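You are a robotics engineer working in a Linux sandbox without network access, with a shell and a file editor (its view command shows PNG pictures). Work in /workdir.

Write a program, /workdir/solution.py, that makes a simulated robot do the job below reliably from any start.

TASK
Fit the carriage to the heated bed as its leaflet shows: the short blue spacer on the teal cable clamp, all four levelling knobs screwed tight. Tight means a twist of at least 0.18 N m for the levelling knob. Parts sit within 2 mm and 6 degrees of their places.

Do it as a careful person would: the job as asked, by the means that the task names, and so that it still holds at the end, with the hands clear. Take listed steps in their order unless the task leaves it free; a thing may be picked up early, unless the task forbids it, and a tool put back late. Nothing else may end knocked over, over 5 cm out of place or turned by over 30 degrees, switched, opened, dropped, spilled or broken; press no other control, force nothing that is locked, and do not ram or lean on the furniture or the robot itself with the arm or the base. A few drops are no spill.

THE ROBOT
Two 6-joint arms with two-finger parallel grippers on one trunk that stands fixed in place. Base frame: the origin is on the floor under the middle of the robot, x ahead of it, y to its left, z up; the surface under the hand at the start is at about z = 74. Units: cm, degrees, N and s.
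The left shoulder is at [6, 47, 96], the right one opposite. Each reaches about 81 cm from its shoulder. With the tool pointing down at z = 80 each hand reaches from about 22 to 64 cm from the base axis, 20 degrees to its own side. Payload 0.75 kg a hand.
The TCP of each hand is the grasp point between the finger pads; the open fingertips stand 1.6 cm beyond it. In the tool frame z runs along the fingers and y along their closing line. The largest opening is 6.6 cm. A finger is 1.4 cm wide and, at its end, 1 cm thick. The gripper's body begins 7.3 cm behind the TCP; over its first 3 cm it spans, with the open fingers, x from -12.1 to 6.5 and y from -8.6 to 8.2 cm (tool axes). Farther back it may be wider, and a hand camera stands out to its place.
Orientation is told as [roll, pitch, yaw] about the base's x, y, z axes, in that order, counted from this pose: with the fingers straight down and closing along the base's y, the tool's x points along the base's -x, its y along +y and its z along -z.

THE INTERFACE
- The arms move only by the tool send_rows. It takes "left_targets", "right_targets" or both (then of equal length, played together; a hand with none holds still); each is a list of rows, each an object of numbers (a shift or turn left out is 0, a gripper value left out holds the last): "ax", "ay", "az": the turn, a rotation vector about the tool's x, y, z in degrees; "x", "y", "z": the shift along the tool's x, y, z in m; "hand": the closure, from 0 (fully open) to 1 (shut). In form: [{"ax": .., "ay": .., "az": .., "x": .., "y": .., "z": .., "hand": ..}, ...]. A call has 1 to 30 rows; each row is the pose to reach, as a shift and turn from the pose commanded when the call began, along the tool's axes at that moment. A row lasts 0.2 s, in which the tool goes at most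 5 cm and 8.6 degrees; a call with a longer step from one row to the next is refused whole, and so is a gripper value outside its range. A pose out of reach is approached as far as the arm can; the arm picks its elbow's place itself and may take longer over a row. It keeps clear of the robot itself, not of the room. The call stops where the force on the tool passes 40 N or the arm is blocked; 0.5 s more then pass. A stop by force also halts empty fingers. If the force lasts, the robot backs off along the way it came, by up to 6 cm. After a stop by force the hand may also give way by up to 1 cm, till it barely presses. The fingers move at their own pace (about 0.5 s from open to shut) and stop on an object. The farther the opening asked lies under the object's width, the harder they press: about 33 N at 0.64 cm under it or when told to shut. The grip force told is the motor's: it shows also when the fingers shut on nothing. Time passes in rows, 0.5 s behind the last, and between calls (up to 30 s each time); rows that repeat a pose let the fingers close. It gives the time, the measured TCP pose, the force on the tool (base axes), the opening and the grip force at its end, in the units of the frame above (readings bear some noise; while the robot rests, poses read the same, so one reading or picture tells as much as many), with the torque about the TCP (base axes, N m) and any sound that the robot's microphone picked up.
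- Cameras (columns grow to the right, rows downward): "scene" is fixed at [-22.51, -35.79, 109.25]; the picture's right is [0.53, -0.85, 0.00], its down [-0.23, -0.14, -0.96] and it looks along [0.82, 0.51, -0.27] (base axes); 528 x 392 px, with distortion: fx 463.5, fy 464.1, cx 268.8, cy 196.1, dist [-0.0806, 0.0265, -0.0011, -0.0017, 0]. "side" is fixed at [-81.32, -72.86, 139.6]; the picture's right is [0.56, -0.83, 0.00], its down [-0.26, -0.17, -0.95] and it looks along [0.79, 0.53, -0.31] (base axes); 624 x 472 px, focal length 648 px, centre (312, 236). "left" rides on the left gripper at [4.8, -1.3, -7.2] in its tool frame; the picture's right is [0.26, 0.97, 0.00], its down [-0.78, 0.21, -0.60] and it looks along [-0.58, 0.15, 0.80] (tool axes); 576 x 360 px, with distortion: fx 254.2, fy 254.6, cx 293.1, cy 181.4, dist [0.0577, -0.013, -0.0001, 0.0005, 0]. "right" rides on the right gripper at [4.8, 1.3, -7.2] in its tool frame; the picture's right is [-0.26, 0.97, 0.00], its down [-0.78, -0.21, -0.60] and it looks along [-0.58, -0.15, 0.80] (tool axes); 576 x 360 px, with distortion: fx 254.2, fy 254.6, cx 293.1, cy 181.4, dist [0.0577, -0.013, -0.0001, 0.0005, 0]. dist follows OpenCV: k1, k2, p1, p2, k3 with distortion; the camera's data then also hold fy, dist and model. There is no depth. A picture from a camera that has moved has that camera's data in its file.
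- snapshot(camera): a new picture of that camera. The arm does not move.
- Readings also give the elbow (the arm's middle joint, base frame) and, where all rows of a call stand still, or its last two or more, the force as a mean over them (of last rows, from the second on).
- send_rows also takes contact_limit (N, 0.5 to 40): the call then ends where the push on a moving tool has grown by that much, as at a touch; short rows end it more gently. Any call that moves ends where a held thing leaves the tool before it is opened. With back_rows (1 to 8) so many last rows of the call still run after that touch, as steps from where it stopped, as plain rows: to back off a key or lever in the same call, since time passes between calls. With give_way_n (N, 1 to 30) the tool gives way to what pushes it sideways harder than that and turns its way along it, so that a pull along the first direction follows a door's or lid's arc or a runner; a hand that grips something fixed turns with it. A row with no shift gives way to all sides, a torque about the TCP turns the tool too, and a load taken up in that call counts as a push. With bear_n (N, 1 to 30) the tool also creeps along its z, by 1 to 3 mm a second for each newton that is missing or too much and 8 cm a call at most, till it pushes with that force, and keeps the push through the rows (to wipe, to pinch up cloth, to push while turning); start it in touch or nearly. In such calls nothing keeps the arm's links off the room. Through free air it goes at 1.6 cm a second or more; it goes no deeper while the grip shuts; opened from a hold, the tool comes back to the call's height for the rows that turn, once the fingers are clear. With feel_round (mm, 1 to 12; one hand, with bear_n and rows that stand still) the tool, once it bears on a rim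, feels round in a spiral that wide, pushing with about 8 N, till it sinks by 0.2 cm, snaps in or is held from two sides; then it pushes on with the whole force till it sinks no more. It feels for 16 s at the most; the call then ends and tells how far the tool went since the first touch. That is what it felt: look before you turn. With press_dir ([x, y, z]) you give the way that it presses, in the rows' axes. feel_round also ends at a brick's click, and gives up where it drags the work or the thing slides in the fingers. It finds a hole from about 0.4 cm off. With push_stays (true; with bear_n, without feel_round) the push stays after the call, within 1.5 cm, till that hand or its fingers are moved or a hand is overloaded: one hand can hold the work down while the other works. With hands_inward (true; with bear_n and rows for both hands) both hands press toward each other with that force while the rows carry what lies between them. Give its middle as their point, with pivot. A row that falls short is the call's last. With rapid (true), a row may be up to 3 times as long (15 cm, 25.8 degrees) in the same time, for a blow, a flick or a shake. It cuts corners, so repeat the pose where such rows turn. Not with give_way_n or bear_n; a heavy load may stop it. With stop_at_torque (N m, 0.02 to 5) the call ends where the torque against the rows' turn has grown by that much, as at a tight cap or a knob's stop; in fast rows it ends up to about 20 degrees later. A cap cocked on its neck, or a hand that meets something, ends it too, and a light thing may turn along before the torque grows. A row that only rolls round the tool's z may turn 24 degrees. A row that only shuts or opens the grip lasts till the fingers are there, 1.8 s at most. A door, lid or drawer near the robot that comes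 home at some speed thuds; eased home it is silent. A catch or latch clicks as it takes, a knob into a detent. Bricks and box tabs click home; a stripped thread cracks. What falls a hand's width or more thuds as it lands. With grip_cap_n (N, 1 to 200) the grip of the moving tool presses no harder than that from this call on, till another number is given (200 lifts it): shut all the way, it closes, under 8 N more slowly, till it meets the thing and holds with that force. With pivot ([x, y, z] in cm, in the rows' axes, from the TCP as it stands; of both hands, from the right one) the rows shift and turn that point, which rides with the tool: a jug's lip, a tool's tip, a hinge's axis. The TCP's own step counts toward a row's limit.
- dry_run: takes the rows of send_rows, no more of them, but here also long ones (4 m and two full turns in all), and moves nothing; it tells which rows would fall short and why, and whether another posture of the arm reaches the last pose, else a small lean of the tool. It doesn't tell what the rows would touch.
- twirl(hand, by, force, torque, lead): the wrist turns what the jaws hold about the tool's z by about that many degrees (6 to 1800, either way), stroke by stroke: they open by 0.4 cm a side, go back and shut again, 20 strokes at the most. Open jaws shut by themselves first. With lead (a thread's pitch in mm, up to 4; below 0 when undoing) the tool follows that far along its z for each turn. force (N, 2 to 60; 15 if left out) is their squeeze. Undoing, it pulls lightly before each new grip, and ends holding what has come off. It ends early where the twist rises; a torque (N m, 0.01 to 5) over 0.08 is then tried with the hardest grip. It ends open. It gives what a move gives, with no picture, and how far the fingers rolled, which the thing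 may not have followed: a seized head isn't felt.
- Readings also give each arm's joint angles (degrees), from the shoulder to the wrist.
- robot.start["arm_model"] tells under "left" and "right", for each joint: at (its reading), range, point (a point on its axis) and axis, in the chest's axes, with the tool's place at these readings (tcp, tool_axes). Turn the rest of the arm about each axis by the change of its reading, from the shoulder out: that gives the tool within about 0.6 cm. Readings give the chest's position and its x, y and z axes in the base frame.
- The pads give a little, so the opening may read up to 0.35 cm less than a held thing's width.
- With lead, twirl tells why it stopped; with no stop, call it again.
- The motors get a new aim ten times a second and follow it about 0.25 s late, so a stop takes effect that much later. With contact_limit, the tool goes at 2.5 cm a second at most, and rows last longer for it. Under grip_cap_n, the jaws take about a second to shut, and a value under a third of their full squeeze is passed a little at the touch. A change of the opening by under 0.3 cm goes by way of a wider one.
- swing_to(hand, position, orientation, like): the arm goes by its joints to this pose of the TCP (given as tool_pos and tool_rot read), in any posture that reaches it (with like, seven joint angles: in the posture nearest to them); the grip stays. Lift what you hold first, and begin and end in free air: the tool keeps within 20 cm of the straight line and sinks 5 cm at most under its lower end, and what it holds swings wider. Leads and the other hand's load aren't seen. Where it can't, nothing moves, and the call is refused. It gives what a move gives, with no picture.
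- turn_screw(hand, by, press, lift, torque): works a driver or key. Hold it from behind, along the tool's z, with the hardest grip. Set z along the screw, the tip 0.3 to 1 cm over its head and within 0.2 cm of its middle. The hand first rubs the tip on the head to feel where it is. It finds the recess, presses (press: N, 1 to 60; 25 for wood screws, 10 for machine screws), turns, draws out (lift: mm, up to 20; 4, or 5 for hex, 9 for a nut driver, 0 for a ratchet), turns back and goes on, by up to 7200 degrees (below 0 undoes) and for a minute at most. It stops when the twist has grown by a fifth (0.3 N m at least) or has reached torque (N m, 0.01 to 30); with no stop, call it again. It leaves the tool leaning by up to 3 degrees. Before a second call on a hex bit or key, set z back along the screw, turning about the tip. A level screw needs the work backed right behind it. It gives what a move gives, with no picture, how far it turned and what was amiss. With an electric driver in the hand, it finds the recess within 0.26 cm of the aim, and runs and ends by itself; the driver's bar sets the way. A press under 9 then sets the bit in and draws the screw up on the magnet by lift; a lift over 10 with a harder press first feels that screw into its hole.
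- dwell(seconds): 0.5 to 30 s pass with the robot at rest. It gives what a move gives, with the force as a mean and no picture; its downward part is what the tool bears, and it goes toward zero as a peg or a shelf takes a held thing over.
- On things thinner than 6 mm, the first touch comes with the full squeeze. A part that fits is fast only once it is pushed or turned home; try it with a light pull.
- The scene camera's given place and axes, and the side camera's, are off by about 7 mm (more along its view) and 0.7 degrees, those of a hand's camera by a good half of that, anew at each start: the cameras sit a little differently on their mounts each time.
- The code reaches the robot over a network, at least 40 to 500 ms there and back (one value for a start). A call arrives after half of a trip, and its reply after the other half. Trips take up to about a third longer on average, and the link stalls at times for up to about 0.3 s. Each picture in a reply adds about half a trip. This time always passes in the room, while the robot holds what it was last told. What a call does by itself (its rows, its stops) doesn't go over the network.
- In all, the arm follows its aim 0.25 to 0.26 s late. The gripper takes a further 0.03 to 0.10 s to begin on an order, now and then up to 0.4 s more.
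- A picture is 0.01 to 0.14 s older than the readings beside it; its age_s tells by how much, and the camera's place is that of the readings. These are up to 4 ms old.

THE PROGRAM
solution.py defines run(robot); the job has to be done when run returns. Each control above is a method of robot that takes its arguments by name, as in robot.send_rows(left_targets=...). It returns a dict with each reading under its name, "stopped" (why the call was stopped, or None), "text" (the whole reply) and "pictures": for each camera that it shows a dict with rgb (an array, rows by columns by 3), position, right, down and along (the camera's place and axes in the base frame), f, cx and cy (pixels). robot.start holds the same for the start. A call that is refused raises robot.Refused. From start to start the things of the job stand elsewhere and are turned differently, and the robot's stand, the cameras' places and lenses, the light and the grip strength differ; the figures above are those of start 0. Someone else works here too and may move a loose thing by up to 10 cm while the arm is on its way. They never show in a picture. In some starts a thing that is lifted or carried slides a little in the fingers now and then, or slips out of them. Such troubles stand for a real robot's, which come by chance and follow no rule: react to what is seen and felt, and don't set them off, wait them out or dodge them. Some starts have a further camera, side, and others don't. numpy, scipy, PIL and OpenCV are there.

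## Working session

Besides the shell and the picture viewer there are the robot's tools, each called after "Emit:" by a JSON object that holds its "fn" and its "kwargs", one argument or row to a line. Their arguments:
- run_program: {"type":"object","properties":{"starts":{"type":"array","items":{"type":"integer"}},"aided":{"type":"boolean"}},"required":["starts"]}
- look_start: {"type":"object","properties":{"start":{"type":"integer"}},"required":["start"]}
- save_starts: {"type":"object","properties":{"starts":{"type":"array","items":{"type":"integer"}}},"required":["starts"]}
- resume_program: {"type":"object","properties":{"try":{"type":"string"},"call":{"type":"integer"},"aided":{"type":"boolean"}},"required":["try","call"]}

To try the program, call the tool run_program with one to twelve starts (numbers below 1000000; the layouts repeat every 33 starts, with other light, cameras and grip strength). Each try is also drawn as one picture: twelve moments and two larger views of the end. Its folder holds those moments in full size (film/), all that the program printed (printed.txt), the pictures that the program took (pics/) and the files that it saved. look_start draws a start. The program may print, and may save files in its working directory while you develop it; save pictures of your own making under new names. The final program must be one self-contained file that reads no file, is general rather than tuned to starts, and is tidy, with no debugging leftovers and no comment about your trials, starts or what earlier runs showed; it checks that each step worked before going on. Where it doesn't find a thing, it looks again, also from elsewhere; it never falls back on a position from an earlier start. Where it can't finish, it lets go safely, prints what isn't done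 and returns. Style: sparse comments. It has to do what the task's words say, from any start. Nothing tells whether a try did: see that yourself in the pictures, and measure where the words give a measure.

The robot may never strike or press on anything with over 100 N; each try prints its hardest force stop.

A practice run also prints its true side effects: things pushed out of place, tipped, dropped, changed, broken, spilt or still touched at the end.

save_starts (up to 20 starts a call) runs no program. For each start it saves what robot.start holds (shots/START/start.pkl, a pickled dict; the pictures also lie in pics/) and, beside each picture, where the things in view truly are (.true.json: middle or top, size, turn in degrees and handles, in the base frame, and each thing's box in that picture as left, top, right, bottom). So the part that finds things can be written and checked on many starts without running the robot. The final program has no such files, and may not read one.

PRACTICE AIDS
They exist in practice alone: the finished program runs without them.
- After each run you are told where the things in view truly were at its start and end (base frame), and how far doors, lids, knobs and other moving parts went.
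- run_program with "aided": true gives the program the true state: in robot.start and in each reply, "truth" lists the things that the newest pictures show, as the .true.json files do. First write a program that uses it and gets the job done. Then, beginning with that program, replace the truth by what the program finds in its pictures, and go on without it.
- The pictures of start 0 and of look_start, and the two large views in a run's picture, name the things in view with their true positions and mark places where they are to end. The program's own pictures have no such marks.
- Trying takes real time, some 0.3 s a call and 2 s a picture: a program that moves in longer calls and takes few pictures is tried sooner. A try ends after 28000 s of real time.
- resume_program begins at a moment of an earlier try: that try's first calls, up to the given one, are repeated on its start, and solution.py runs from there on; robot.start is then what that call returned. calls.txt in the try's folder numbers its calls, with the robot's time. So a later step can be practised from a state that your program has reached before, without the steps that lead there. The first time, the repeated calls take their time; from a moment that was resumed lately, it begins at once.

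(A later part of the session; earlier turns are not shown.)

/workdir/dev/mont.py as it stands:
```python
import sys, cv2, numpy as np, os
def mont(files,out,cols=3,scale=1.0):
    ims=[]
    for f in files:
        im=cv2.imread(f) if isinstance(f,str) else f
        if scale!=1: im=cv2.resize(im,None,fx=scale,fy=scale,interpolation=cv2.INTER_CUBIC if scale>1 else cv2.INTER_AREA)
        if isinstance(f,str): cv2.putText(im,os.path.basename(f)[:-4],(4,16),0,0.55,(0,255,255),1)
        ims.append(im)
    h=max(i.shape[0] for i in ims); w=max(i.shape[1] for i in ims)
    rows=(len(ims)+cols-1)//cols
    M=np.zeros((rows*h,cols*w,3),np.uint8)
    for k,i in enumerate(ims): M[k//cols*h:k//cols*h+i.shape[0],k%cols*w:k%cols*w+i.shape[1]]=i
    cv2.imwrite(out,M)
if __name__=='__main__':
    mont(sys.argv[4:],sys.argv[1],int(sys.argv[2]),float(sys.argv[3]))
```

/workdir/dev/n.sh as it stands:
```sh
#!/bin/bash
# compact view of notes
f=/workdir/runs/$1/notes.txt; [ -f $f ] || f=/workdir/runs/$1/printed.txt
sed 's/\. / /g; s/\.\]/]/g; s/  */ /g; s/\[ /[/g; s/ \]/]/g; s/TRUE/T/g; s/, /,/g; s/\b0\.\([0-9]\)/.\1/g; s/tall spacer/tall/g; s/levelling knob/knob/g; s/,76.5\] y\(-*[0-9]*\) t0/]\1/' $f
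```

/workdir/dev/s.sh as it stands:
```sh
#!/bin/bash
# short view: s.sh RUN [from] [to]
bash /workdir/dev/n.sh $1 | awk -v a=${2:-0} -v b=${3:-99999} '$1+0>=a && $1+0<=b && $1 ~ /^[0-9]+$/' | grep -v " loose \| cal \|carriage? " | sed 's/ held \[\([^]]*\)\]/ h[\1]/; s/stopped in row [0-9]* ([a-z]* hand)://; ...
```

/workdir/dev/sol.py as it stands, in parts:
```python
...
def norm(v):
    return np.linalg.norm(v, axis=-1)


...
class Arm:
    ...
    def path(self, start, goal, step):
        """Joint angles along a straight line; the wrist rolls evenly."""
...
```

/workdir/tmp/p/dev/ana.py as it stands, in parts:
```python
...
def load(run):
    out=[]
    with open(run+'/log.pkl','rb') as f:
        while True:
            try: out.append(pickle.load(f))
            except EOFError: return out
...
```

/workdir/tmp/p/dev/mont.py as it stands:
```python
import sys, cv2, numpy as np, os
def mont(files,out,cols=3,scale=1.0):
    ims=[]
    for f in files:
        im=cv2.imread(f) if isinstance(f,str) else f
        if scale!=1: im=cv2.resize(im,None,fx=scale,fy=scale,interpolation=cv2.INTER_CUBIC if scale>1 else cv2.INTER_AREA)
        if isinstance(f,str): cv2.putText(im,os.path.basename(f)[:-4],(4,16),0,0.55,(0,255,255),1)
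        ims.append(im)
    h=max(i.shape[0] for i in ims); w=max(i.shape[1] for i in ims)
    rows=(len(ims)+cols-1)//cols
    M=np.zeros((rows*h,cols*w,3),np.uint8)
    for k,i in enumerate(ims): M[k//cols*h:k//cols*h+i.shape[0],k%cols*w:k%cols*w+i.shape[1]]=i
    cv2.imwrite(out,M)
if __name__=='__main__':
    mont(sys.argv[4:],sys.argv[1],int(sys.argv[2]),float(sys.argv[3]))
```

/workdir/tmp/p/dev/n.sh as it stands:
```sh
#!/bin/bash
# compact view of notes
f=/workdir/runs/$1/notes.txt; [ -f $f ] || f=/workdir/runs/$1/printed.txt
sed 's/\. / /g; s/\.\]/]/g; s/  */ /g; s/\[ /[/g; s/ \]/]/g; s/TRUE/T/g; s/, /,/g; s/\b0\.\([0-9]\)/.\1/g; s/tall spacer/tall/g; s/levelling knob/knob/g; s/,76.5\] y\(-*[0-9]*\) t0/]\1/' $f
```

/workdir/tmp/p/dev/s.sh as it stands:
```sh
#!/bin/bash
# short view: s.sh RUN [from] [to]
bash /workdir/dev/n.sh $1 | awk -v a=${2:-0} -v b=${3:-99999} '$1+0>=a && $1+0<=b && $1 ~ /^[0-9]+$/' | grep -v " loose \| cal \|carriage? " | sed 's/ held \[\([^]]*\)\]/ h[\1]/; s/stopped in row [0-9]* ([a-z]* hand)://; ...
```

```bash
cd /workdir; for s in 7 1 0 25 10 3; do echo == $s; grep -a "TROUBLE\|FAILED\|Trouble\|Refused\|cpu" runs/021_start$s/notes.txt | cut -c1-150 | head -50; done; W=200 bash dev/s.sh 021_start25 340 480 | grep -v "stroke\| firm" | cut -c1-200 | head -120
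```

```text
== 7
  76  147 TROUBLE the tall spacer is no longer there
 321  677 TROUBLE the levelling knob is no longer there
 489 1067 cpu 49.99
== 1
 515 1286 cpu 60.05
== 0
  75  164 TROUBLE the tall spacer is no longer there
 114  261 TROUBLE the tall spacer is no longer there
 487 1223 cpu 56.06
== 25
 340  795 TROUBLE the levelling knob is on a screw already
 438 1018 cpu 70.28
== 10
 469 1178 cpu 51.30
== 3
  50   86 TROUBLE the tall spacer is no longer there
  92  174 TROUBLE the tall spacer can't be brought to the bed
 442  929 TROUBLE a screw is out of reach
 529 1129 cpu 57.24
 340 795 inspect knob <[40.17 16.19 78.22] z[-0 0 1] y-2> [.98 .98 .98 .98 .98] T [40.2,15.9,78.2]
 340 795 TROUBLE the knob is on a screw already
 344 800 wider 226 28 288 -> 232 24 291 [.03 .02 -.06 -0 -.07 .18]
 344 800 confirm True knob [-.07 .01 -.03] .83 101 .97 T [40.2,15.9,78.2] T [39.1,6.4]-138
 346 804 CHECKPOINT knob
 353 817 STOPPED F[.7,-.5,.5] T[-.43,-.05,-.26] gap3.69 [' the torque grew by the amount asked']
 363 828 reset [-.05 -.26 .03 .07 .04 -.08] F[.5,-1.1,3.2] T[-.02,-.04,.04] gap5.28 
 364 828 wider 42 43 219 -> 120 24 188 [-.63 -.36 .02 .04 -.05 -8.26]
 364 828 confirm True knob [-.08 .01 .06] .84 103 .99 T [40.9,15.9,78.2] T [38.4,6.6]-147
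 364 828 CHECKPOINT knob
 370 842 inspect knob <[53.5 33.1 75.4] z[.01 .01 1] y50> [1 1 1 1 .99] T [53.6,32.7,75.5]
 370 842 plan knob 2.70 left <[0 -0 1.22] z[0 0 -1] y60>
 373 851 hover knob [-0 -.01 .03] 104 1.00 lean -.00 left
 374 855 at [-.02 -.08 -.11] F[2.4,1.1,3.8] T[.13,.25,.0] gap5.59 
 377 859 picked <[.03 0 1.33] z[-0 -0 -1] y60> <[.03 -.01 1.23] z[0 0 -1] y180> 75 .93 F[3.3,-.7,-5.3] T[-.05,-.05,.06] gap3.82 
 377 859 destination 2.77 <[-6 -7.2 3.6] z[0 0 1] y120> 2
 383 875 wider 60 13 90 -> 64 10 89 [-.01 .02 -.01 .01 -.01 .02]
 383 875 offset [.13 -.13 .6] .18 h[.06 -.01 1.19] .74 69 .85 bed 60 .67 F [1.8 -1.8 3.6] T [28.9,7.8,79.4] y127 t4 T [38.4,6.6]-147
 385 879 wider 65 10 91 -> 64 12 92 [-0 -.01 .01 .01 -.02 -.11]
 385 879 offset [-.04 .04 .54] .05 h[.06 -.01 1.19] .78 69 .85 bed 65 .71 F [1 -2.5 3.6] T [28.9,8.0,79.3] y127 t3 T [38.4,6.6]-147
 387 883 wider 58 9 80 -> 53 1 89 [.04 -.68 .02 -.02 -.04 -.32]
 387 883 offset [-.02 -.06 -.17] .07 h[.07 .01 1.16] .58 68 .87 bed 58 .72 F [-3.8 5.9 14.9] T [28.9,8.0,78.7] T [38.4,6.6]-147
 389 887 offset [.03 -.02 -.19] .03 h[.09 -.01 1.12] .89 66 .86 bed 65 .97 F [1.3 -2.2 14.7] T [28.9,8.0,78.6] T [38.4,6.5]-147
 407 965 STOPPED F[-.1,1.1,2.3] T[.06,-.03,-.11] gap3.76 [' the torque grew by the amount asked']
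 421 982 reset [-0 -.22 .01 -.17 -.08 .18] F[.9,.1,1.7] T[-.06,.03,.04] gap5.38 
 422 982 confirm True knob [-0 -.03 .04] .37 104 1.00 T [29.1,7.7,78.2] T [38.6,6.3]-147
 422 982 slide [3.29 -6.17 -.09] left <[-0 -.2 4.23] z[0 -.17 -.98] y90>
 424 986 wider 174 20 231 -> 172 21 231 [-.09 -0 -.03 .07 .07 -.02]
 433 1008 slid [.01 .52 -.01] T [42.1,.9]-95
 438 1018 END
 438 1018 cpu 70.28
```

```bash
cd /workdir && W=200 bash dev/s.sh 021_start25 230 365 | cut -c1-200 | head -120
```

```text
 232 503 offset [.03 -.19 .56] .20 h[.06 -0 1.2] .40 74 .94 bed 55 .98 F [1.6 -1.2 2.6] T [35.7,7.6,79.5] y86 t1 T [42.1,.6]-90
 234 506 offset [-.02 -0 .52] .02 h[.06 -0 1.2] .42 73 .92 bed 53 .95 F [.8 -1.3 3.2] T [35.7,7.8,79.5] y86 t1 T [42.1,.6]-90
 236 509 offset [-.06 -0 -.32] .06 h[.07 0 1.19] .45 75 .95 bed 47 .94 F [-1 3.3 11.2] T [35.6,7.8,78.7] T [42.1,.6]-90
 238 513 offset [-.03 0 -.31] .03 h[.09 -.01 1.15] .72 70 .89 bed 72 .84 F [1.3 -.5 15.8] T [35.7,7.8,78.6] T [42.1,.6]-90
 241 524 stroke 607.91 -.02 [.05 .03 1.71] F[3.1,-4.2,2.4] T[.16,.34,-.02] gap3.71 T [35.7,7.9,78.5] T [42.1,.7]-90
 244 534 stroke 933.46 -.02 [.09 .1 1.73] F[1.5,-.3,-.4] T[.22,.24,-.02] gap3.79 T [35.7,7.9,78.5] T [42.1,.7]-90
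 247 546 stroke 1258.83 -.02 [.15 -.06 1.69] F[3.0,-4.0,.5] T[-.14,.08,-.02] gap3.80 T [35.7,7.8,78.4] T [42.1,.6]-90
 250 557 stroke 1583.83 -.01 [.02 .03 1.56] F[3.9,-3.9,3.4] T[.11,.4,-.01] gap3.74 T [35.7,7.8,78.4] T [42.1,.6]-90
 253 572 stroke 1909.29 .05 [.07 -.04 1.51] F[-.6,2.7,4.9] T[.02,.36,.05] gap3.72 T [35.8,7.8,78.3] T [42.2,.6]-90
 256 586 STOPPED F[-2.7,2.6,-.1] T[-.27,-.36,-.26] gap3.68 [' the torque grew by the amount asked']
 256 586 stroke 2195.93 -.26 [.12 -0 1.49] F[-2.7,2.6,-.1] T[-.27,-.36,-.26] gap3.68 [' the torque grew by the amount asked'] T [35.8,7.7,78.2] T [42.2,.5]-90
 259 590 firm .35 -125.85 -128.71 F[-.4,2.0,-2.8] T[.06,.07,.35] gap3.68 T [35.9,7.7,78.4] T [42.2,.5,76.6]
 260 591 firm .37 -130.70 -133.71 F[-2.4,3.6,-2.2] T[.09,.04,.37] gap3.68 T [36.0,7.8,78.4] T [42.3,.5,76.6]
 261 592 firm .43 -135.41 -138.71 F[2.0,.1,-2.1] T[.24,.16,.43] gap3.68 T [36.0,7.8,78.4] y41 t1 T [42.3,.5,76.6] y-91 t1
 265 597 reset [-.02 -.21 -.11 -.02 .19 0] F[-.2,-.6,2.6] T[-.01,-.03,.02] gap5.32 
 266 597 wider 166 20 204 -> 169 15 202 [.08 -.15 -.04 -.08 0 -.81]
 266 597 confirm True knob [.01 .01 -.02] .64 102 .98 T [35.9,7.7,78.2] T [42.3,.5]-90
 266 597 CHECKPOINT knob
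 273 616 inspect knob <[35.26 23.81 75.41] z[0 .01 1] y12> [1 1 1 1 1] T [35.3,23.6,75.5]
 273 616 plan knob 3.69 left <[-0 0 1.22] z[0 0 -1] y60>
 276 623 hover knob [-.03 -0 -.05] 103 .99 lean -.00 left
 277 628 at [-.08 -.09 -0] F[.6,-.2,4.1] T[.22,.19,-.09] gap5.56 
 280 632 picked <[.08 0 1.22] z[-.01 0 -1] y60> <[.06 -.01 1.17] z[0 0 -1] y180> 65 .83 F[.2,.4,-6.1] T[-.2,-.22,.03] gap3.79 
 280 632 destination 3.69 <[6 7.2 3.6] z[0 0 1] y40> 0
 284 642 wider 49 18 69 -> 51 18 70 [.05 0 -.28 .24 .34 .05]
 286 646 wider 51 14 66 -> 48 17 67 [-.01 .03 -.13 .13 .22 -.1]
 286 646 offset [.08 -.03 .54] .09 h[.09 -.01 1.13] .23 71 .90 bed 51 .77 F [2.9 -2.4 2.9] T [48.1,7.6,79.4] y-140 t2 T [42.3,.5]-90
 288 650 wider 45 11 65 -> 56 1 65 [.08 .03 -.15 .15 .18 -.36]
 288 650 offset [-.09 -.04 -.03] .10 h[.16 0 1.1] .41 72 .95 bed 56 .86 F [7.1 -4.2 14] T [48.0,7.6,78.7] T [42.4,.5]-90
 290 653 wider 107 21 142 -> 120 11 137 [.05 -.12 .18 -.28 -.03 .48]
 290 653 offset [-.01 -0 -.2] .01 h[.17 0 1.06] .69 69 .91 bed 120 .88 F [-6.7 6.7 9.1] T [48.0,7.6,78.6] T [42.4,.5]-90
 293 664 stroke 567.15 .01 [.15 .03 1.89] F[6.5,-5.3,2.0] T[.59,.18,.01] gap3.79 T [48.1,7.7,78.5] T [42.5,.5]-90
 296 674 stroke 892.51 .01 [.02 .09 1.53] F[-11.8,11.2,-.3] T[.11,-.3,.01] gap3.76 T [48.1,7.7,78.5] T [42.5,.5]-90
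 299 684 stroke 1217.32 .07 [.08 .09 1.24] F[.5,-1.0,-.4] T[.3,-.41,.07] gap3.68 T [48.2,7.7,78.4] T [39.2,6.1]-132
 302 694 stroke 1542.40 .01 [.1 .11 1.33] F[.1,-.2,1.5] T[.29,-.32,.01] gap3.73 T [48.1,7.8,78.4] T [39.1,6.2]-132
 305 708 stroke 1867.87 .05 [.16 .01 1.26] F[.5,-.1,.0] T[.46,.23,.05] gap3.77 T [48.2,7.6,78.3] T [39.2,6.1]-132
 308 722 stroke 2193.23 .13 [.01 .08 1.08] F[-8.6,7.5,-.5] T[.23,-.08,.13] gap3.78 T [48.2,7.7,78.2] T [39.2,6.1]-132
 311 731 STOPPED F[-5.3,6.4,.0] T[-.22,-.19,-.16] gap3.75 [' the torque grew by the amount asked']
 311 731 stroke 2230.22 -.16 [.03 -.03 1.14] F[-5.3,6.4,.0] T[-.22,-.19,-.16] gap3.75 [' the torque grew by the amount asked'] T [48.1,7.5,78.3] T [39.1,6.0]-132
 314 734 firm .21 122.70 120.65 F[-2.1,.8,-4.1] T[.07,.03,.21] gap3.75 T [48.4,7.2,78.6] y149 t1 T [39.4,5.7,76.7] y-133 t1
 315 735 firm .26 117.78 115.64 F[.2,.1,-3.8] T[-.06,.02,.26] gap3.75 T [48.4,7.1,78.6] y145 t1 T [39.4,5.6,76.7] y-133 t1
 316 736 firm .32 113.15 110.64 F[-2.9,1.7,-4.6] T[-.12,-.24,.32] gap3.75 T [48.4,7.1,78.6] y140 t1 T [39.4,5.6,76.7] y-133 t1
 317 738 firm .31 107.87 105.64 F[-8.2,7.7,-5.8] T[-.21,-.27,.31] gap3.75 T [48.4,7.1,78.6] y135 t1 T [39.4,5.7,76.7] y-134 t1
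 318 739 firm .40 103.28 100.64 F[.3,-1.1,-3.2] T[-.03,.04,.4] gap3.75 T [48.4,7.1,78.7] y132 t2 T [39.4,5.8,76.7] y-134 t2
 319 740 firm .40 98.09 95.64 F[.5,-2.0,-3.4] T[-.08,.03,.4] gap3.70 T [48.3,7.0,78.7] y131 t2 T [39.4,5.7,76.7] y-134 t2
 320 741 firm .28 92.81 90.64 F[-4.3,4.0,-4.9] T[-.13,-.28,.28] gap3.70 T [48.3,7.1,78.7] y126 t2 T [39.3,6.0,76.8] y-136 t2
 321 742 firm .30 88.04 85.64 F[10.8,-10.2,-1.3] T[.36,.35,.3] gap3.67 T [48.3,7.0,78.5] y122 t1 T [39.2,6.0,76.7] y-136 t1
 322 743 firm .31 82.81 80.64 F[3.6,-4.7,-3.8] T[.08,.15,.31] gap3.67 T [48.2,7.1,78.6] y117 t1 T [39.1,6.4,76.7] y-138 t1
 323 744 firm .52 78.90 75.64 F[8.6,-8.9,-2.6] T[.1,.33,.52] gap3.67 T [48.2,7.0,78.6] y113 t1 T [39.1,6.4,76.7] y-138 t1
 327 750 reset [-.06 -.28 -.51 .08 .3 -.11] F[-6.9,6.2,.6] T[-.14,-.2,.05] gap5.25 
 328 750 wider 7 3 89 -> 9 1 81 [-.48 -.12 -.04 .03 .05 -.12]
 328 750 confirm False knob [.14 -.63 .15] .54 100 .96 T [48.2,7.0,78.2] T [39.1,6.4]-138
 331 756 wider 22 12 233 -> 24 15 225 [.13 -.03 -.07 .06 .02 -4.32]
 331 756 wider 16 5 365 -> 12 1 341 [.27 -.58 .14 -.07 -.1 .87]
 331 756 wider 16 1 337 -> 19 3 370 [.93 2.83 -.02 0 .02 -.34]
 331 756 wider 108 22 349 -> 109 23 348 [-.67 -.81 -.11 .07 .06 -4.11]
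 331 756 wider 39 9 252 -> 42 16 308 [-.74 -1.26 -.59 -.45 .3 -1]
 331 756 wider 40 14 311 -> 37 14 312 [.07 .3 -.02 -0 -.02 4.55]
 331 756 wider 54 14 320 -> 49 6 279 [1.11 .14 -.04 -.01 -.04 -4.02]
 331 756 confirm False knob [.19 -.61 .07] .21 101 .97 T [48.2,7.0,78.2] T [39.1,6.4]-138
 333 768 wider 9 5 203 -> 17 3 183 [-1.03 -.48 -.02 -0 .09 -.25]
 333 768 wider 30 4 417 -> 31 9 422 [1.39 2.44 .01 0 -.01 3.17]
 333 768 wider 135 12 335 -> 134 11 336 [-.57 -.28 -.1 .05 .01 -7.99]
 333 768 wider 137 11 336 -> 136 13 336 [-.55 -.32 -.1 .05 .01 -4.01]
 333 768 wider 47 15 432 -> 48 16 433 [-.68 -.75 0 0 0 -1.01]
 333 768 wider 48 18 448 -> 41 19 453 [.74 .69 .02 .04 -.04 -6.89]
 333 768 wider 54 27 453 -> 50 16 415 [.55 .89 -.29 .32 -.21 5.45]
 333 768 confirm False knob [.17 -.53 .09] .71 99 .95 T [48.2,7.0,78.2] T [39.1,6.4]-138
 335 782 wider 12 8 227 -> 27 16 273 [-.56 1.71 -.31 .3 .3 5.89]
 335 782 confirm True knob [-.04 -0 0] .24 100 .96 T [48.2,7.0,78.2] T [39.1,6.4]-138
 335 782 CHECKPOINT knob
 337 788 wider 98 38 146 -> 117 14 146 [.07 -.04 .01 .05 -.11 -.57]
 340 795 inspect knob <[40.17 16.19 78.22] z[-0 0 1] y-2> [.98 .98 .98 .98 .98] T [40.2,15.9,78.2]
 340 795 TROUBLE the knob is on a screw already
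 344 800 wider 226 28 288 -> 232 24 291 [.03 .02 -.06 -0 -.07 .18]
 344 800 confirm True knob [-.07 .01 -.03] .83 101 .97 T [40.2,15.9,78.2] T [39.1,6.4]-138
 346 804 CHECKPOINT knob
 353 817 STOPPED F[.7,-.5,.5] T[-.43,-.05,-.26] gap3.69 [' the torque grew by the amount asked']
 353 817 stroke 1666.20 -.26 [.14 -0 1.37] F[.7,-.5,.5] T[-.43,-.05,-.26] gap3.69 [' the torque grew by the amount asked'] T [40.4,15.9,78.2] T [39.1,6.4]-139
 356 820 firm .24 -8.83 -11.44 F[-1.4,3.1,-3.3] T[.57,-.05,.24] gap3.69 T [40.6,15.9,78.4] T [38.8,6.4]-142
 357 821 firm .12 -13.49 -16.44 F[-.4,.0,-4.3] T[.54,-.03,.12] gap3.69 T [40.7,15.8,78.4] y-9 t1 T [38.3,6.5,76.6] y-146 t1
 358 822 firm .36 -17.97 -21.43 F[-2.6,4.0,-3.6] T[-.19,-.01,.36] gap3.69 T [40.8,15.9,78.4] T [38.3,6.6,76.6]
 359 823 firm .48 -22.81 -26.43 F[-2.9,4.4,-3.9] T[-.14,-.02,.48] gap3.69 T [40.8,15.9,78.4] T [38.3,6.6,76.6]
 363 828 reset [-.05 -.26 .03 .07 .04 -.08] F[.5,-1.1,3.2] T[-.02,-.04,.04] gap5.28 
 364 828 wider 42 43 219 -> 120 24 188 [-.63 -.36 .02 .04 -.05 -8.26]
 364 828 confirm True knob [-.08 .01 .06] .84 103 .99 T [40.9,15.9,78.2] T [38.4,6.6]-147
 364 828 CHECKPOINT knob
```

```bash
cd /workdir && cat tmp/rows.py dev/ana.py | head -90; python3 tmp/rows.py 021_start25 293 316
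```

```text
import sys,pickle; sys.path.insert(0,'dev')
from sol import *
from ana import load
import types
L=load('runs/%s'%sys.argv[1]); a,b=int(sys.argv[2]),int(sys.argv[3]); full=len(sys.argv)>4
rob=types.SimpleNamespace(start=L[0][2]); arms={s:Arm(rob,s) for s in('left','right')}
for i,(n,kw,r) in enumerate(L):
    if n=='send_rows':
        s='left' if 'left_targets' in kw else 'right'; A=arms[s]; T0=A.aim
        for k,rw in enumerate(kw[s+'_targets']):
            tw=np.array([rw[k] for k in('x','y','z','ax','ay','az')])/np.repeat([0.01,1/DEG],3)
            A.aim=T0@from_twist(tw); A.aimed=A.joints(A.aim,A.aimed)
            if full and a<=i<=b and k%int(sys.argv[4])==0: print('      ',A.aim[:3,3].round(1),A.aimed.round(0))
        A.read(r)
        if a<=i<=b: print(i,'%.1f'%r['t'],s[0],len(kw[s+'_targets']),np.array(r[s+'_joint angles'])[JOINTS],'lead',(A.aimed-A.q).round(1),r[s+'_tool_pos'],r[s+'_contact_force'],r[s+'_finger_gap'],[x[:140] for x in r['text'].split('\n') if not x.startswith(('left','right','chest','t:'))])
        if r['stopped']: A.aim=told_pose(r,s); A.aimed=A.q
    elif n=='swing_to':
        s=kw['hand']; A=arms[s]; A.aim=told_pose({s+'_tool_pos':kw['position'],s+'_tool_rot':kw['orientation']},s); A.aimed=A.joints(A.aim,A.q); A.read(r)
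        if a<=i<=b: print(i,'swing',(A.aimed-A.q).round(1),r[s+'_tool_pos'],[x[:140] for x in r['text'].split('\n') if not x.startswith(('left','right','chest','t:'))])
import numpy as np, cv2, pickle, sys
from scipy.spatial.transform import Rotation as Rot
np.set_printoptions(suppress=True,precision=2,linewidth=200)
sys.path.insert(0,'/workdir/dev')
from mont import mont
R0=np.diag([-1.,1.,-1.])
def rpy2R(r): return Rot.from_euler('xyz',r,degrees=True).as_matrix()@R0
def R2rpy(R): return Rot.from_matrix(R@R0).as_euler('xyz',degrees=True)
def load(run):
    out=[]
    with open(run+'/log.pkl','rb') as f:
        while True:
            try: out.append(pickle.load(f))
            except EOFError: return out
def shots(run):
    last=None; out=[]
    for i,(n,kw,r) in enumerate(load(run)):
        if 'left_tool_pos' in r: last=r
        if n=='snapshot':
            c=kw['camera']; out.append(dict(i=i,cam=c,pic=r['pictures'][c],read=last,truth=r.get('truth')))
    return out
def camT(p):
    T=np.eye(4); R=np.c_[p['right'],p['down'],p['along']]; u,_,v=np.linalg.svd(R); T[:3,:3]=u@v; T[:3,3]=p['position']; return T
def proj(p,T,X):
    Y=(np.asarray(X,float)-T[:3,3])@T[:3,:3]
    x=Y[...,0]/Y[...,2]; y=Y[...,1]/Y[...,2]; k1,k2,p1,p2,k3=p.get('dist',np.zeros(5)); r=x*x+y*y; g=1+r*(k1+r*(k2+r*k3))
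    return np.stack([p['f']*(x*g+2*p1*x*y+p2*(r+2*x*x))+p['cx'],p.get('fy',p['f'])*(y*g+p1*(r+2*y*y)+2*p2*x*y)+p['cy']],-1)
def ray(p,T,uv):
    K=np.array([[p['f'],0,p['cx']],[0,p.get('fy',p['f']),p['cy']],[0,0,1]])
    n=cv2.undistortPoints(np.asarray(uv,float).reshape(-1,1,2),K,np.asarray(p.get('dist',np.zeros(5)),float)).reshape(-1,2)
    return np.c_[n,np.ones(len(n))]@T[:3,:3].T
def hit(p,T,uv,z):
    d=ray(p,T,uv); return T[:3,3]+d*((z-T[2,3])/d[:,2])[:,None]
def bump(T,x):
    U=T.copy(); U[:3,:3]=Rot.from_rotvec(x[3:6]).as_matrix()@T[:3,:3]; U[:3,3]+=x[:3]; return U
class Kin:
    def __init__(s,start,side):
        m=start['arm_model'][side]; k=[0,1,3,4,5,6]
        s.q0=np.array(m['at'])[k]; s.pt=np.array(m['point'])[k]; s.ax=np.array(m['axis'])[k]; s.ax/=np.linalg.norm(s.ax,axis=1)[:,None]
        s.T0=np.eye(4); u,_,v=np.linalg.svd(np.array(m['tool_axes']).T); s.T0[:3,:3]=u@v; s.T0[:3,3]=m['tcp']
        s.base=np.array(start['chest position'])
    def fk(s,q,jac=False):
        T=np.eye(4); T[:3,3]=s.base; A=[];P=[]
        for a,p,d in zip(s.ax,s.pt,np.radians(q-s.q0)):
            A.append(T[:3,:3]@a); P.append(T[:3,:3]@p+T[:3,3])
            E=np.eye(4); E[:3,:3]=Rot.from_rotvec(a*d).as_matrix(); E[:3,3]=p-E[:3,:3]@p; T=T@E
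        T=T@s.T0
        if not jac: return T
        A=np.array(A); P=np.array(P)
        return T,np.r_[np.cross(A,T[:3,3]-P).T,A.T]
    def ik(s,p,R,q):
        q=np.array(q,float)
        for _ in range(20):
            T,J=s.fk(q,True); e=np.r_[p-T[:3,3],Rot.from_matrix(R@T[:3,:3].T).as_rotvec()]
            q+=np.degrees(np.linalg.solve(J,e))
            if np.abs(e).max()<1e-6: break
        return q
def q6(r,side): return np.array(r[side+'_joint angles'])[[0,1,3,4,5,6]]
def cmds(run,side):
    L=load(run); st=L[0][2]; p=np.array(st[side+'_tool_pos']); R=rpy2R(st[side+'_tool_rot'])
    for n,kw,r in L[1:]:
        if side+'_targets' in kw:
            w=kw[side+'_targets'][-1]; p=p+R@(100*np.array([w.get(k,0) for k in 'xyz'])); R=R@Rot.from_rotvec([w.get(k,0) for k in ('ax','ay','az')],degrees=True).as_matrix()
        yield n,kw,r,p,R
293 663.9 l 15 [  41.7   56.6   47.5    3.9   75.4 -162.1] lead [ 0.  -1.2 -0.1  0.3 -0.2 -0.8] [48.11, 7.68, 80.25] [6.5, -5.3, 2.0] 3.79 []
294 665.0 l 2 [  41.7   56.6   47.6    3.9   75.2 -162.5] lead [ 0.  -1.1 -0.2  0.3 -0.2  0.2] [48.12, 7.67, 80.24] [10.3, -9.7, 7.9] 3.79 []
295 669.9 l 18 [ 41.7  56.6  48.3   4.2  74.7 163.1] lead [ 0.  -1.1 -0.9  0.1  0.4 -0.1] [47.97, 7.69, 79.94] [-10.9, 10.5, -0.1] 3.76 []
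296 674.0 l 15 [  41.8   56.8   47.9    3.9   75.1 -162.3] lead [ 0.  -1.3 -0.5  0.2 -0.1 -0.7] [47.98, 7.74, 79.89] [-11.8, 11.2, -0.3] 3.76 []
297 675.1 l 2 [  41.8   56.9   47.7    3.9   75.3 -162.6] lead [-0.  -1.3 -0.4  0.2 -0.2  0.2] [47.97, 7.73, 79.88] [-3.0, 2.7, -0.2] 3.76 []
298 680.5 l 18 [ 41.7  56.9  48.2   4.2  74.7 162.6] lead [ 0.  -1.3 -0.8  0.   0.3  0.4] [47.93, 7.73, 79.7] [-3.2, 4.2, 0.9] 3.68 []
299 684.2 l 15 [  41.7   57.1   47.8    3.9   74.9 -162.3] lead [ 0.  -1.6 -0.4  0.3  0.2 -0.7] [48.04, 7.74, 79.6] [0.5, -1.0, -0.4] 3.68 []
300 685.3 l 2 [  41.7   57.2   47.7    3.9   74.9 -162.5] lead [ 0.  -1.5 -0.4  0.3  0.1  0.1] [48.04, 7.74, 79.6] [5.0, -3.1, 0.0] 3.68 []
301 690.3 l 18 [ 41.7  57.1  47.5   4.1  75.1 163. ] lead [ 0.  -1.4 -0.2  0.1 -0.  -0. ] [48.04, 7.65, 79.81] [-5.9, 4.6, 0.6] 3.73 []
302 694.0 l 15 [  41.7   57.    48.     3.8   74.8 -162.1] lead [ 0.  -1.4 -0.6  0.4  0.2 -0.9] [48.06, 7.76, 79.69] [0.1, -0.2, 1.5] 3.73 []
303 695.1 l 2 [  41.7   57.    47.9    3.8   74.8 -162.3] lead [ 0.  -1.3 -0.6  0.4  0.2  0.1] [48.05, 7.76, 79.69] [-2.0, 2.3, -0.3] 3.73 []
304 700.2 l 18 [ 41.7  57.1  47.7   4.1  75.1 163. ] lead [ 0.  -1.4 -0.3  0.1 -0.2 -0. ] [47.97, 7.7, 79.73] [1.7, -1.7, 0.2] 3.77 []
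305 708.3 l 29 [  41.7   57.3   47.5    3.9   74.8 -162.5] lead [ 0.  -1.2  0.   0.3 -0.4 -0.5] [48.12, 7.66, 79.62] [0.5, -0.1, 0.0] 3.77 []
306 709.4 l 2 [  41.7   57.3   47.6    3.9   74.7 -162.7] lead [ 0.1 -1.6 -0.   0.2  0.   0.1] [48.14, 7.66, 79.61] [12.2, -11.5, 4.6] 3.77 []
307 714.1 l 18 [ 41.7  57.2  47.9   4.1  74.8 162.9] lead [-0.  -1.4 -0.7  0.2  0.2  0.1] [47.94, 7.74, 79.49] [8.0, -7.1, -0.1] 3.78 []
308 722.2 l 29 [  41.7   57.1   48.2    4.    74.5 -162.4] lead [ 0.  -1.  -0.6  0.1 -0.1 -0.5] [47.97, 7.73, 79.44] [-8.6, 7.5, -0.5] 3.78 []
309 723.2 l 2 [  41.7   57.1   48.1    4.    74.5 -162.5] lead [ 0.  -1.4 -0.6  0.1  0.1  0. ] [47.96, 7.73, 79.46] [-12.5, 11.5, 0.2] 3.78 []
310 728.5 l 18 [ 41.7  57.2  48.    4.1  74.6 162.8] lead [-0.  -1.4 -0.4  0.1  0.1  0.2] [47.98, 7.69, 79.49] [-5.5, 4.3, 0.1] 3.75 []
311 730.8 l 29 [ 41.8  57.2  47.8   4.2  74.6 125.8] lead [   0.    -1.    -0.4   -0.1   -0.2 -288.8] [47.99, 7.62, 79.51] [-5.3, 6.4, 0.0] 3.75 ['stopped in row 5 (left hand): the torque grew by the amount asked; the commanded pose is now the measured one']
312 731.9 l 2 [ 41.8  57.2  47.8   4.2  74.6 126. ] lead [-0.1 -1.3 -0.4  0.2  0.1 -0.4] [48.01, 7.57, 79.55] [-8.6, 6.7, -4.5] 3.75 []
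313 733.2 l 2 [ 41.8  57.2  47.2   4.3  74.6 126.1] lead [-0.  -0.7  0.1  0.2 -0.4 -0.5] [48.22, 7.4, 79.87] [-11.1, 9.6, -5.3] 3.75 []
314 734.3 l 2 [ 41.8  57.2  47.1   4.4  74.4 122.7] lead [-0.  -0.8  0.3  0.  -0.3 -2.1] [48.26, 7.32, 79.89] [-2.1, 0.8, -4.1] 3.75 []
315 735.4 l 2 [ 41.8  57.2  47.1   4.5  74.3 117.8] lead [-0.  -0.8  0.4 -0.2 -0.2 -2.1] [48.26, 7.23, 79.91] [0.2, 0.1, -3.8] 3.75 []
316 736.5 l 2 [ 41.8  57.2  47.1   4.5  74.3 113.1] lead [-0.1 -0.8  0.4 -0.1 -0.2 -2.5] [48.26, 7.22, 79.91] [-2.9, 1.7, -4.6] 3.75 []
```

```bash
cd /workdir && python3 tmp/rows.py 021_start25 316 329 | cut -c1-170; python3 tmp/rows.py 021_start25 253 266 | cut -c1-170;  python3 tmp/rows.py 021_start25 277 280 | cut -c1-170; python3 tmp/rows.py 021_start25 404 422 | cut -c1-170
```

```text
316 736.5 l 2 [ 41.8  57.2  47.1   4.5  74.3 113.1] lead [-0.1 -0.8  0.4 -0.1 -0.2 -2.5] [48.26, 7.22, 79.91] [-2.9, 1.7, -4.6] 3.75 []
317 737.6 l 2 [ 41.8  57.2  47.1   4.5  74.4 107.8] lead [-0.1 -0.7  0.3 -0.1 -0.2 -2.2] [48.23, 7.24, 79.92] [-8.2, 7.7, -5.8] 3.75 []
318 738.7 l 2 [ 41.8  57.2  47.    4.5  74.5 103.3] lead [-0.1 -0.8  0.4 -0.1 -0.4 -2.6] [48.24, 7.24, 79.96] [0.3, -1.1, -3.2] 3.75 []
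319 739.8 l 2 [41.7 57.2 47.   4.5 74.5 98.1] lead [ 0.  -0.9  0.5 -0.1 -0.4 -2.4] [48.31, 7.29, 79.94] [0.5, -2.0, -3.4] 3.7 []
320 740.9 l 2 [41.7 57.2 47.   4.5 74.6 92.9] lead [ 0.  -0.8  0.4 -0.1 -0.4 -2.2] [48.3, 7.31, 79.95] [-4.3, 4.0, -4.9] 3.7 []
321 742.1 l 2 [41.7 57.2 47.3  4.7 74.1 88. ] lead [ 0.  -0.9  0.3 -0.3 -0.  -2.4] [48.29, 7.24, 79.81] [10.8, -10.2, -1.3] 3.67 []
322 743.4 l 2 [41.7 57.2 47.3  4.7 74.3 82.8] lead [ 0.  -0.9  0.4 -0.2 -0.3 -2.2] [48.24, 7.28, 79.84] [3.6, -4.7, -3.8] 3.67 []
323 744.5 l 2 [41.7 57.2 47.3  4.7 74.2 79. ] lead [ 0.  -0.9  0.3 -0.3 -0.1 -3.3] [48.24, 7.25, 79.83] [8.6, -8.9, -2.6] 3.67 []
324 745.6 l 2 [41.7 57.2 47.3  4.7 74.2 78.7] lead [-0.1 -1.2 -0.6  0.2  0.2  0. ] [48.25, 7.25, 79.85] [-1.8, 1.4, -7.4] 3.66 []
325 746.9 l 2 [41.7 57.1 47.3  4.9 74.2 79.5] lead [-0.1 -1.  -0.8 -0.   0.3 -0.7] [48.21, 7.2, 79.92] [-1.7, 0.4, -3.6] 5.25 []
326 748.7 l 5 [41.7 54.2 44.4  5.1 79.4 80.2] lead [-0.  -1.6 -0.1 -0.  -0.2 -0.9] [48.32, 7.02, 84.36] [-0.4, 0.4, -4.7] 5.25 []
327 swing [-0.1 -0.3 -0.5  0.1  0.3 -0.1] [48.17, 7.11, 83.81] []
329 755.3 l 20 [41.9 37.3 70.8  3.9 72.2 -2.6] lead [-0.1 -2.5 -0.3  0.2 -0.2 -0.5] [43.37, 11.7, 87.0] [10.4, -9.6, -0.7] 6.55 []
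253 572.2 l 29 [  51.7   38.8   82.8    3.7   57.6 -162.1] lead [ 0.1 -1.1 -0.4  0.1  0.1 -0.9] [35.7, 7.68, 79.98] [-0.6, 2.7, 4.9] 3.72 []
254 573.3 l 2 [  51.7   38.8   82.8    3.7   57.7 -162.3] lead [ 0.1 -1.4 -0.5  0.1  0.6  0. ] [35.69, 7.68, 80.0] [-6.6, 7.9, -0.2] 3.72 []
255 578.2 l 18 [ 51.7  38.8  82.7   3.7  57.8 162.9] lead [ 0.1 -1.5 -0.4  0.2  0.4  0. ] [35.69, 7.68, 80.02] [-2.1, 2.1, 0.1] 3.68 []
256 586.2 l 29 [  51.6   38.8   82.8    3.7   57.6 -123.7] lead [  0.2  -1.   -0.3   0.1  -0.1 -39.3] [35.75, 7.72, 79.96] [-2.7, 2.6, -0.1] 3.68 ['stopped in row 27 (lef
257 587.4 l 2 [  51.6   38.8   82.6    3.8   58.  -123.1] lead [ 0.  -1.7 -0.2  0.   0.  -0.7] [35.72, 7.66, 80.09] [-2.8, 3.0, -5.2] 3.68 []
258 588.5 l 2 [  51.8   38.8   82.5    3.7   58.  -122.5] lead [-0.1 -1.2  0.1  0.1 -0.7 -1.3] [35.64, 7.55, 80.12] [0.4, 0.3, -1.9] 3.68 []
259 589.5 l 2 [  51.6   38.8   82.5    3.6   58.  -125.8] lead [ 0.1 -1.2  0.   0.1 -0.6 -2.9] [35.8, 7.65, 80.13] [-0.4, 2.0, -2.8] 3.68 []
260 590.6 l 2 [  51.5   38.8   82.5    3.6   58.  -130.8] lead [ 0.2 -1.2  0.1  0.2 -0.6 -3. ] [35.92, 7.73, 80.12] [-2.4, 3.6, -2.2] 3.68 []
261 591.8 l 2 [  51.4   38.8   82.5    3.5   58.  -135.4] lead [ 0.3 -1.2  0.   0.2 -0.5 -3.3] [35.95, 7.73, 80.14] [2.0, 0.1, -2.1] 3.68 []
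262 593.0 l 2 [  51.6   38.7   82.2    3.6   58.4 -135. ] lead [ 0.  -1.7 -0.1 -0.  -0.2 -0.4] [35.89, 7.66, 80.33] [-2.4, 2.2, -7.9] 3.68 []
263 594.2 l 2 [  51.6   38.6   82.1    3.4   58.5 -133.9] lead [-0.  -1.6  0.   0.1 -0.2 -1.5] [35.93, 7.62, 80.44] [0.4, 0.5, -5.0] 5.32 []
264 596.0 l 5 [  51.6   34.4   80.     3.5   63.8 -132.6] lead [ 0.  -1.7  0.1 -0.  -0.  -1.4] [36.08, 7.22, 85.14] [-0.1, 0.7, -5.3] 5.32 []
265 swing [-0.  -0.2 -0.1 -0.   0.2  0. ] [36.04, 7.24, 84.9] []
277 628.0 l 18 [ 37.4  26.3 115.3   4.2  37.9 -84.9] lead [ 0.2 -0.1 -0.2 -0.4  0.1  0.7] [35.22, 23.51, 76.8] [0.6, -0.2, 4.1] 5.56 []
278 629.8 l 2 [ 37.5  26.4 115.3   3.8  38.  -84. ] lead [ 0.1 -0.2 -0.2  0.1  0.1 -0.2] [35.21, 23.55, 76.74] [-4.1, 4.5, 3.0] 3.79 []
279 631.7 l 6 [ 37.5  20.5 114.5   3.7  44.7 -83.7] lead [ 0.1 -2.1 -0.5  0.   0.1 -0.3] [35.16, 23.5, 80.87] [0.2, 0.4, -6.1] 3.79 []
404 948.5 l 29 [  58.3   32.7   94.7    4.    51.3 -162.3] lead [ 0.2 -0.5 -0.3 -0.2  0.1 -0.6] [29.01, 7.71, 79.87] [0.2, 2.0, -0.4] 3.77 []
405 949.6 l 2 [  58.4   32.7   94.7    3.8   51.4 -162.2] lead [ 0.1 -1.  -0.4 -0.1  0.6  0.1] [28.98, 7.71, 79.88] [-1.6, 4.8, 0.2] 3.77 []
406 955.2 l 18 [ 58.5  32.7  94.6   4.   51.9 162.8] lead [-0.  -1.  -0.2 -0.1 -0.1  0.2] [28.81, 7.73, 79.94] [-3.0, 3.7, 0.3] 3.76 []
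407 965.3 l 29 [  58.3   32.7   94.8    3.7   51.6 -102.3] lead [  0.1  -0.5  -0.3   0.2  -0.3 -60.7] [28.95, 7.85, 79.83] [-0.1, 1.1, 2.3] 3.76 ['stopped in row 25 (left
408 966.4 l 2 [  58.3   32.7   94.8    3.8   51.6 -101.7] lead [ 0.  -1.2 -0.3 -0.1  0.  -0.6] [28.95, 7.86, 79.85] [1.5, -3.1, -5.2] 3.76 []
409 967.5 l 2 [  58.3   32.6   94.8    3.8   51.4 -101.5] lead [ 0.1 -0.6 -0.2 -0.1 -0.4 -0.8] [29.0, 7.81, 79.86] [0.2, -0.4, -2.0] 3.76 []
410 968.6 l 2 [  58.3   32.6   94.8    3.8   51.2 -105.3] lead [ 0.1 -0.6 -0.2 -0.  -0.3 -2.1] [29.03, 7.76, 79.87] [2.2, -3.7, -1.5] 3.76 []
411 969.7 l 2 [  58.3   32.6   94.8    3.8   51.2 -110. ] lead [ 0.1 -0.5 -0.3 -0.2 -0.3 -2.3] [29.03, 7.76, 79.88] [-0.4, 2.7, -3.3] 3.76 []
412 970.9 l 2 [  58.3   32.6   94.8    3.8   51.2 -115.1] lead [ 0.1 -0.5 -0.2 -0.  -0.2 -2.3] [29.04, 7.75, 79.89] [-3.5, 4.7, -3.4] 3.76 []
413 972.0 l 2 [  58.3   32.6   94.8    3.8   51.2 -119.9] lead [ 0.1 -0.6 -0.2 -0.1 -0.3 -2.4] [29.05, 7.73, 79.9] [-3.6, 3.9, -4.9] 3.76 []
414 973.1 l 2 [  58.3   32.6   94.7    3.8   51.2 -124.9] lead [ 0.1 -0.6 -0.2 -0.1 -0.3 -2.4] [29.06, 7.72, 79.91] [-2.4, 3.2, -3.6] 3.76 []
415 974.2 l 2 [  58.3   32.6   94.7    3.8   51.2 -129.7] lead [ 0.1 -0.6 -0.1 -0.1 -0.3 -2.7] [29.06, 7.71, 79.91] [-2.1, 3.9, -3.8] 3.76 []
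416 975.4 l 2 [  58.3   32.6   94.7    3.8   51.2 -134.4] lead [ 0.1 -0.6 -0.1 -0.1 -0.4 -2.9] [29.07, 7.71, 79.92] [-1.3, 3.1, -4.6] 3.76 []
417 976.5 l 2 [  58.3   32.6   94.7    3.8   51.2 -139.4] lead [ 0.1 -0.6 -0.1 -0.1 -0.4 -3. ] [29.08, 7.71, 79.91] [-2.5, 4.4, -4.1] 3.76 []
418 977.6 l 2 [  58.2   32.6   94.7    3.9   51.2 -139.5] lead [-0.  -1.2 -0.3 -0.1  0.   0.2] [29.08, 7.69, 79.94] [0.7, -0.8, -6.9] 3.76 []
419 978.9 l 2 [  58.2   32.6   94.6    4.1   51.2 -138.9] lead [ 0.  -1.2 -0.2 -0.3  0.  -0.3] [29.07, 7.61, 79.99] [-0.5, 0.3, -3.3] 5.38 []
420 980.6 l 5 [  58.2   28.1   93.2    4.1   56.2 -137.7] lead [-0.  -1.5 -0.4  0.2  0.3 -1.3] [29.18, 7.35, 84.13] [-0.8, -0.8, -5.7] 5.38 []
421 swing [-0.  -0.2  0.  -0.2 -0.1  0.2] [29.1, 7.38, 83.96] []
```

```bash
cd /workdir && cat > tmp/yaw.py <<'EOF'
import sys,pickle; sys.path.insert(0,'dev')
from ana import load
import numpy as np
for run in sys.argv[1:]:
    L=load('runs/'+run); last=None
    for i,(n,kw,r) in enumerate(L):
        b=[t for t in r.get('truth') or [] if t['name']=='heated bed']
        if not b: continue
        b=b[0]; now=np.r_[b['centre'],b['yaw'],b['tilt']]
        if last is not None and (np.linalg.norm(now[:2]-last[:2])>0.55 or abs(now[3]-last[3])>2.5):
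            s='left' if 'left_targets' in kw else 'right'
            rows=kw.get(s+'_targets',[])
            print(run,i,n,len(rows),'az %.0f'%rows[-1]['az'] if rows else '',{k:v for k,v in kw.items() if 'targets' not in k},(now-last).round(1),r.get(s+'_contact_force'),r.get(s+'_wrist_torque'))
        last=now
EOF
python3 tmp/yaw.py 021_start{7,1,0,25,10,3} | cut -c1-220
```

```text
021_start1 271 send_rows 2 az 5 {} [-0.5 -0.5  0.  -4.   0. ] [-1.2, 2.7, -3.2] [0.4, -0.18, 0.24]
021_start1 423 send_rows 2 az 5 {} [ 0.2 -0.3  0.  -3.   0. ] [1.1, 2.9, -4.6] [-0.15, 0.27, 0.27]
021_start0 244 send_rows 2 az 5 {} [-0.6 -0.5  0.  -5.   0. ] [-4.3, 5.1, -4.7] [0.29, 0.09, 0.08]
021_start0 245 send_rows 2 az 5 {} [-0.6 -0.3  0.  -4.   0. ] [-0.1, 2.0, -4.7] [0.2, 0.01, 0.27]
021_start0 325 send_rows 11 az 1 {} [-2.9  2.4  0.   0.   0. ] [13.8, -11.6, -3.3] [0.22, 0.38, 0.07]
021_start0 393 send_rows 14 az -0 {} [-2.  -4.1  0.  -1.   0. ] [-6.5, 17.3, 3.2] [-0.36, 0.11, -0.25]
021_start0 479 send_rows 15 az -16 {} [ 4.7  2.8  0.  14.   0. ] [-14.5, 9.1, -0.7] [-0.44, -0.4, -0.21]
021_start25 299 send_rows 15 az 326 {'stop_at_torque': 0.13} [ -3.3   5.6   0.  -42.    0. ] [0.5, -1.0, -0.4] [0.3, -0.41, 0.07]
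021_start25 356 send_rows 2 az 5 {} [-0.4  0.1  0.  -3.   0. ] [-1.4, 3.1, -3.3] [0.57, -0.05, 0.24]
021_start25 357 send_rows 2 az 5 {} [-0.5  0.1  0.1 -4.   1. ] [-0.4, 0.0, -4.3] [0.54, -0.03, 0.12]
021_start25 427 send_rows 20 az -25 {} [ 1.2 -2.9  0.  22.   0. ] [-12.7, 13.0, 6.4] [-0.11, 0.45, -0.75]
021_start25 428 send_rows 20 az -25 {} [ 2.  -2.3  0.  26.   0. ] [-10.5, 16.7, 4.4] [-0.14, 0.33, -0.68]
021_start25 429 send_rows 6 az -5 {} [ 0.4 -0.4  0.   4.   0. ] [-9.6, 16.4, 7.5] [0.27, 0.7, -1.02]
021_start10 407 send_rows 11 az -0 {} [-2.7  2.9  0.   0.   0. ] [11.7, -12.6, -3.5] [0.24, 0.34, 0.09]
021_start3 263 send_rows 2 az 5 {} [-0.1  0.1  0.1 -3.   1. ] [3.7, -4.5, -5.9] [0.36, -0.1, 0.2]
021_start3 264 send_rows 2 az 5 {} [-0.5  0.6  0.  -5.   0. ] [4.1, -4.2, -6.6] [0.22, -0.25, 0.16]
021_start3 350 send_rows 2 az 5 {} [-0.5 -0.4  0.  -4.   0. ] [-0.6, 0.6, -2.3] [0.26, -0.12, 0.33]
021_start3 420 send_rows 12 az -0 {} [-1.2 -3.   0.   1.   0. ] [-8.4, 21.4, 4.5] [-0.26, -0.38, -0.13]
```

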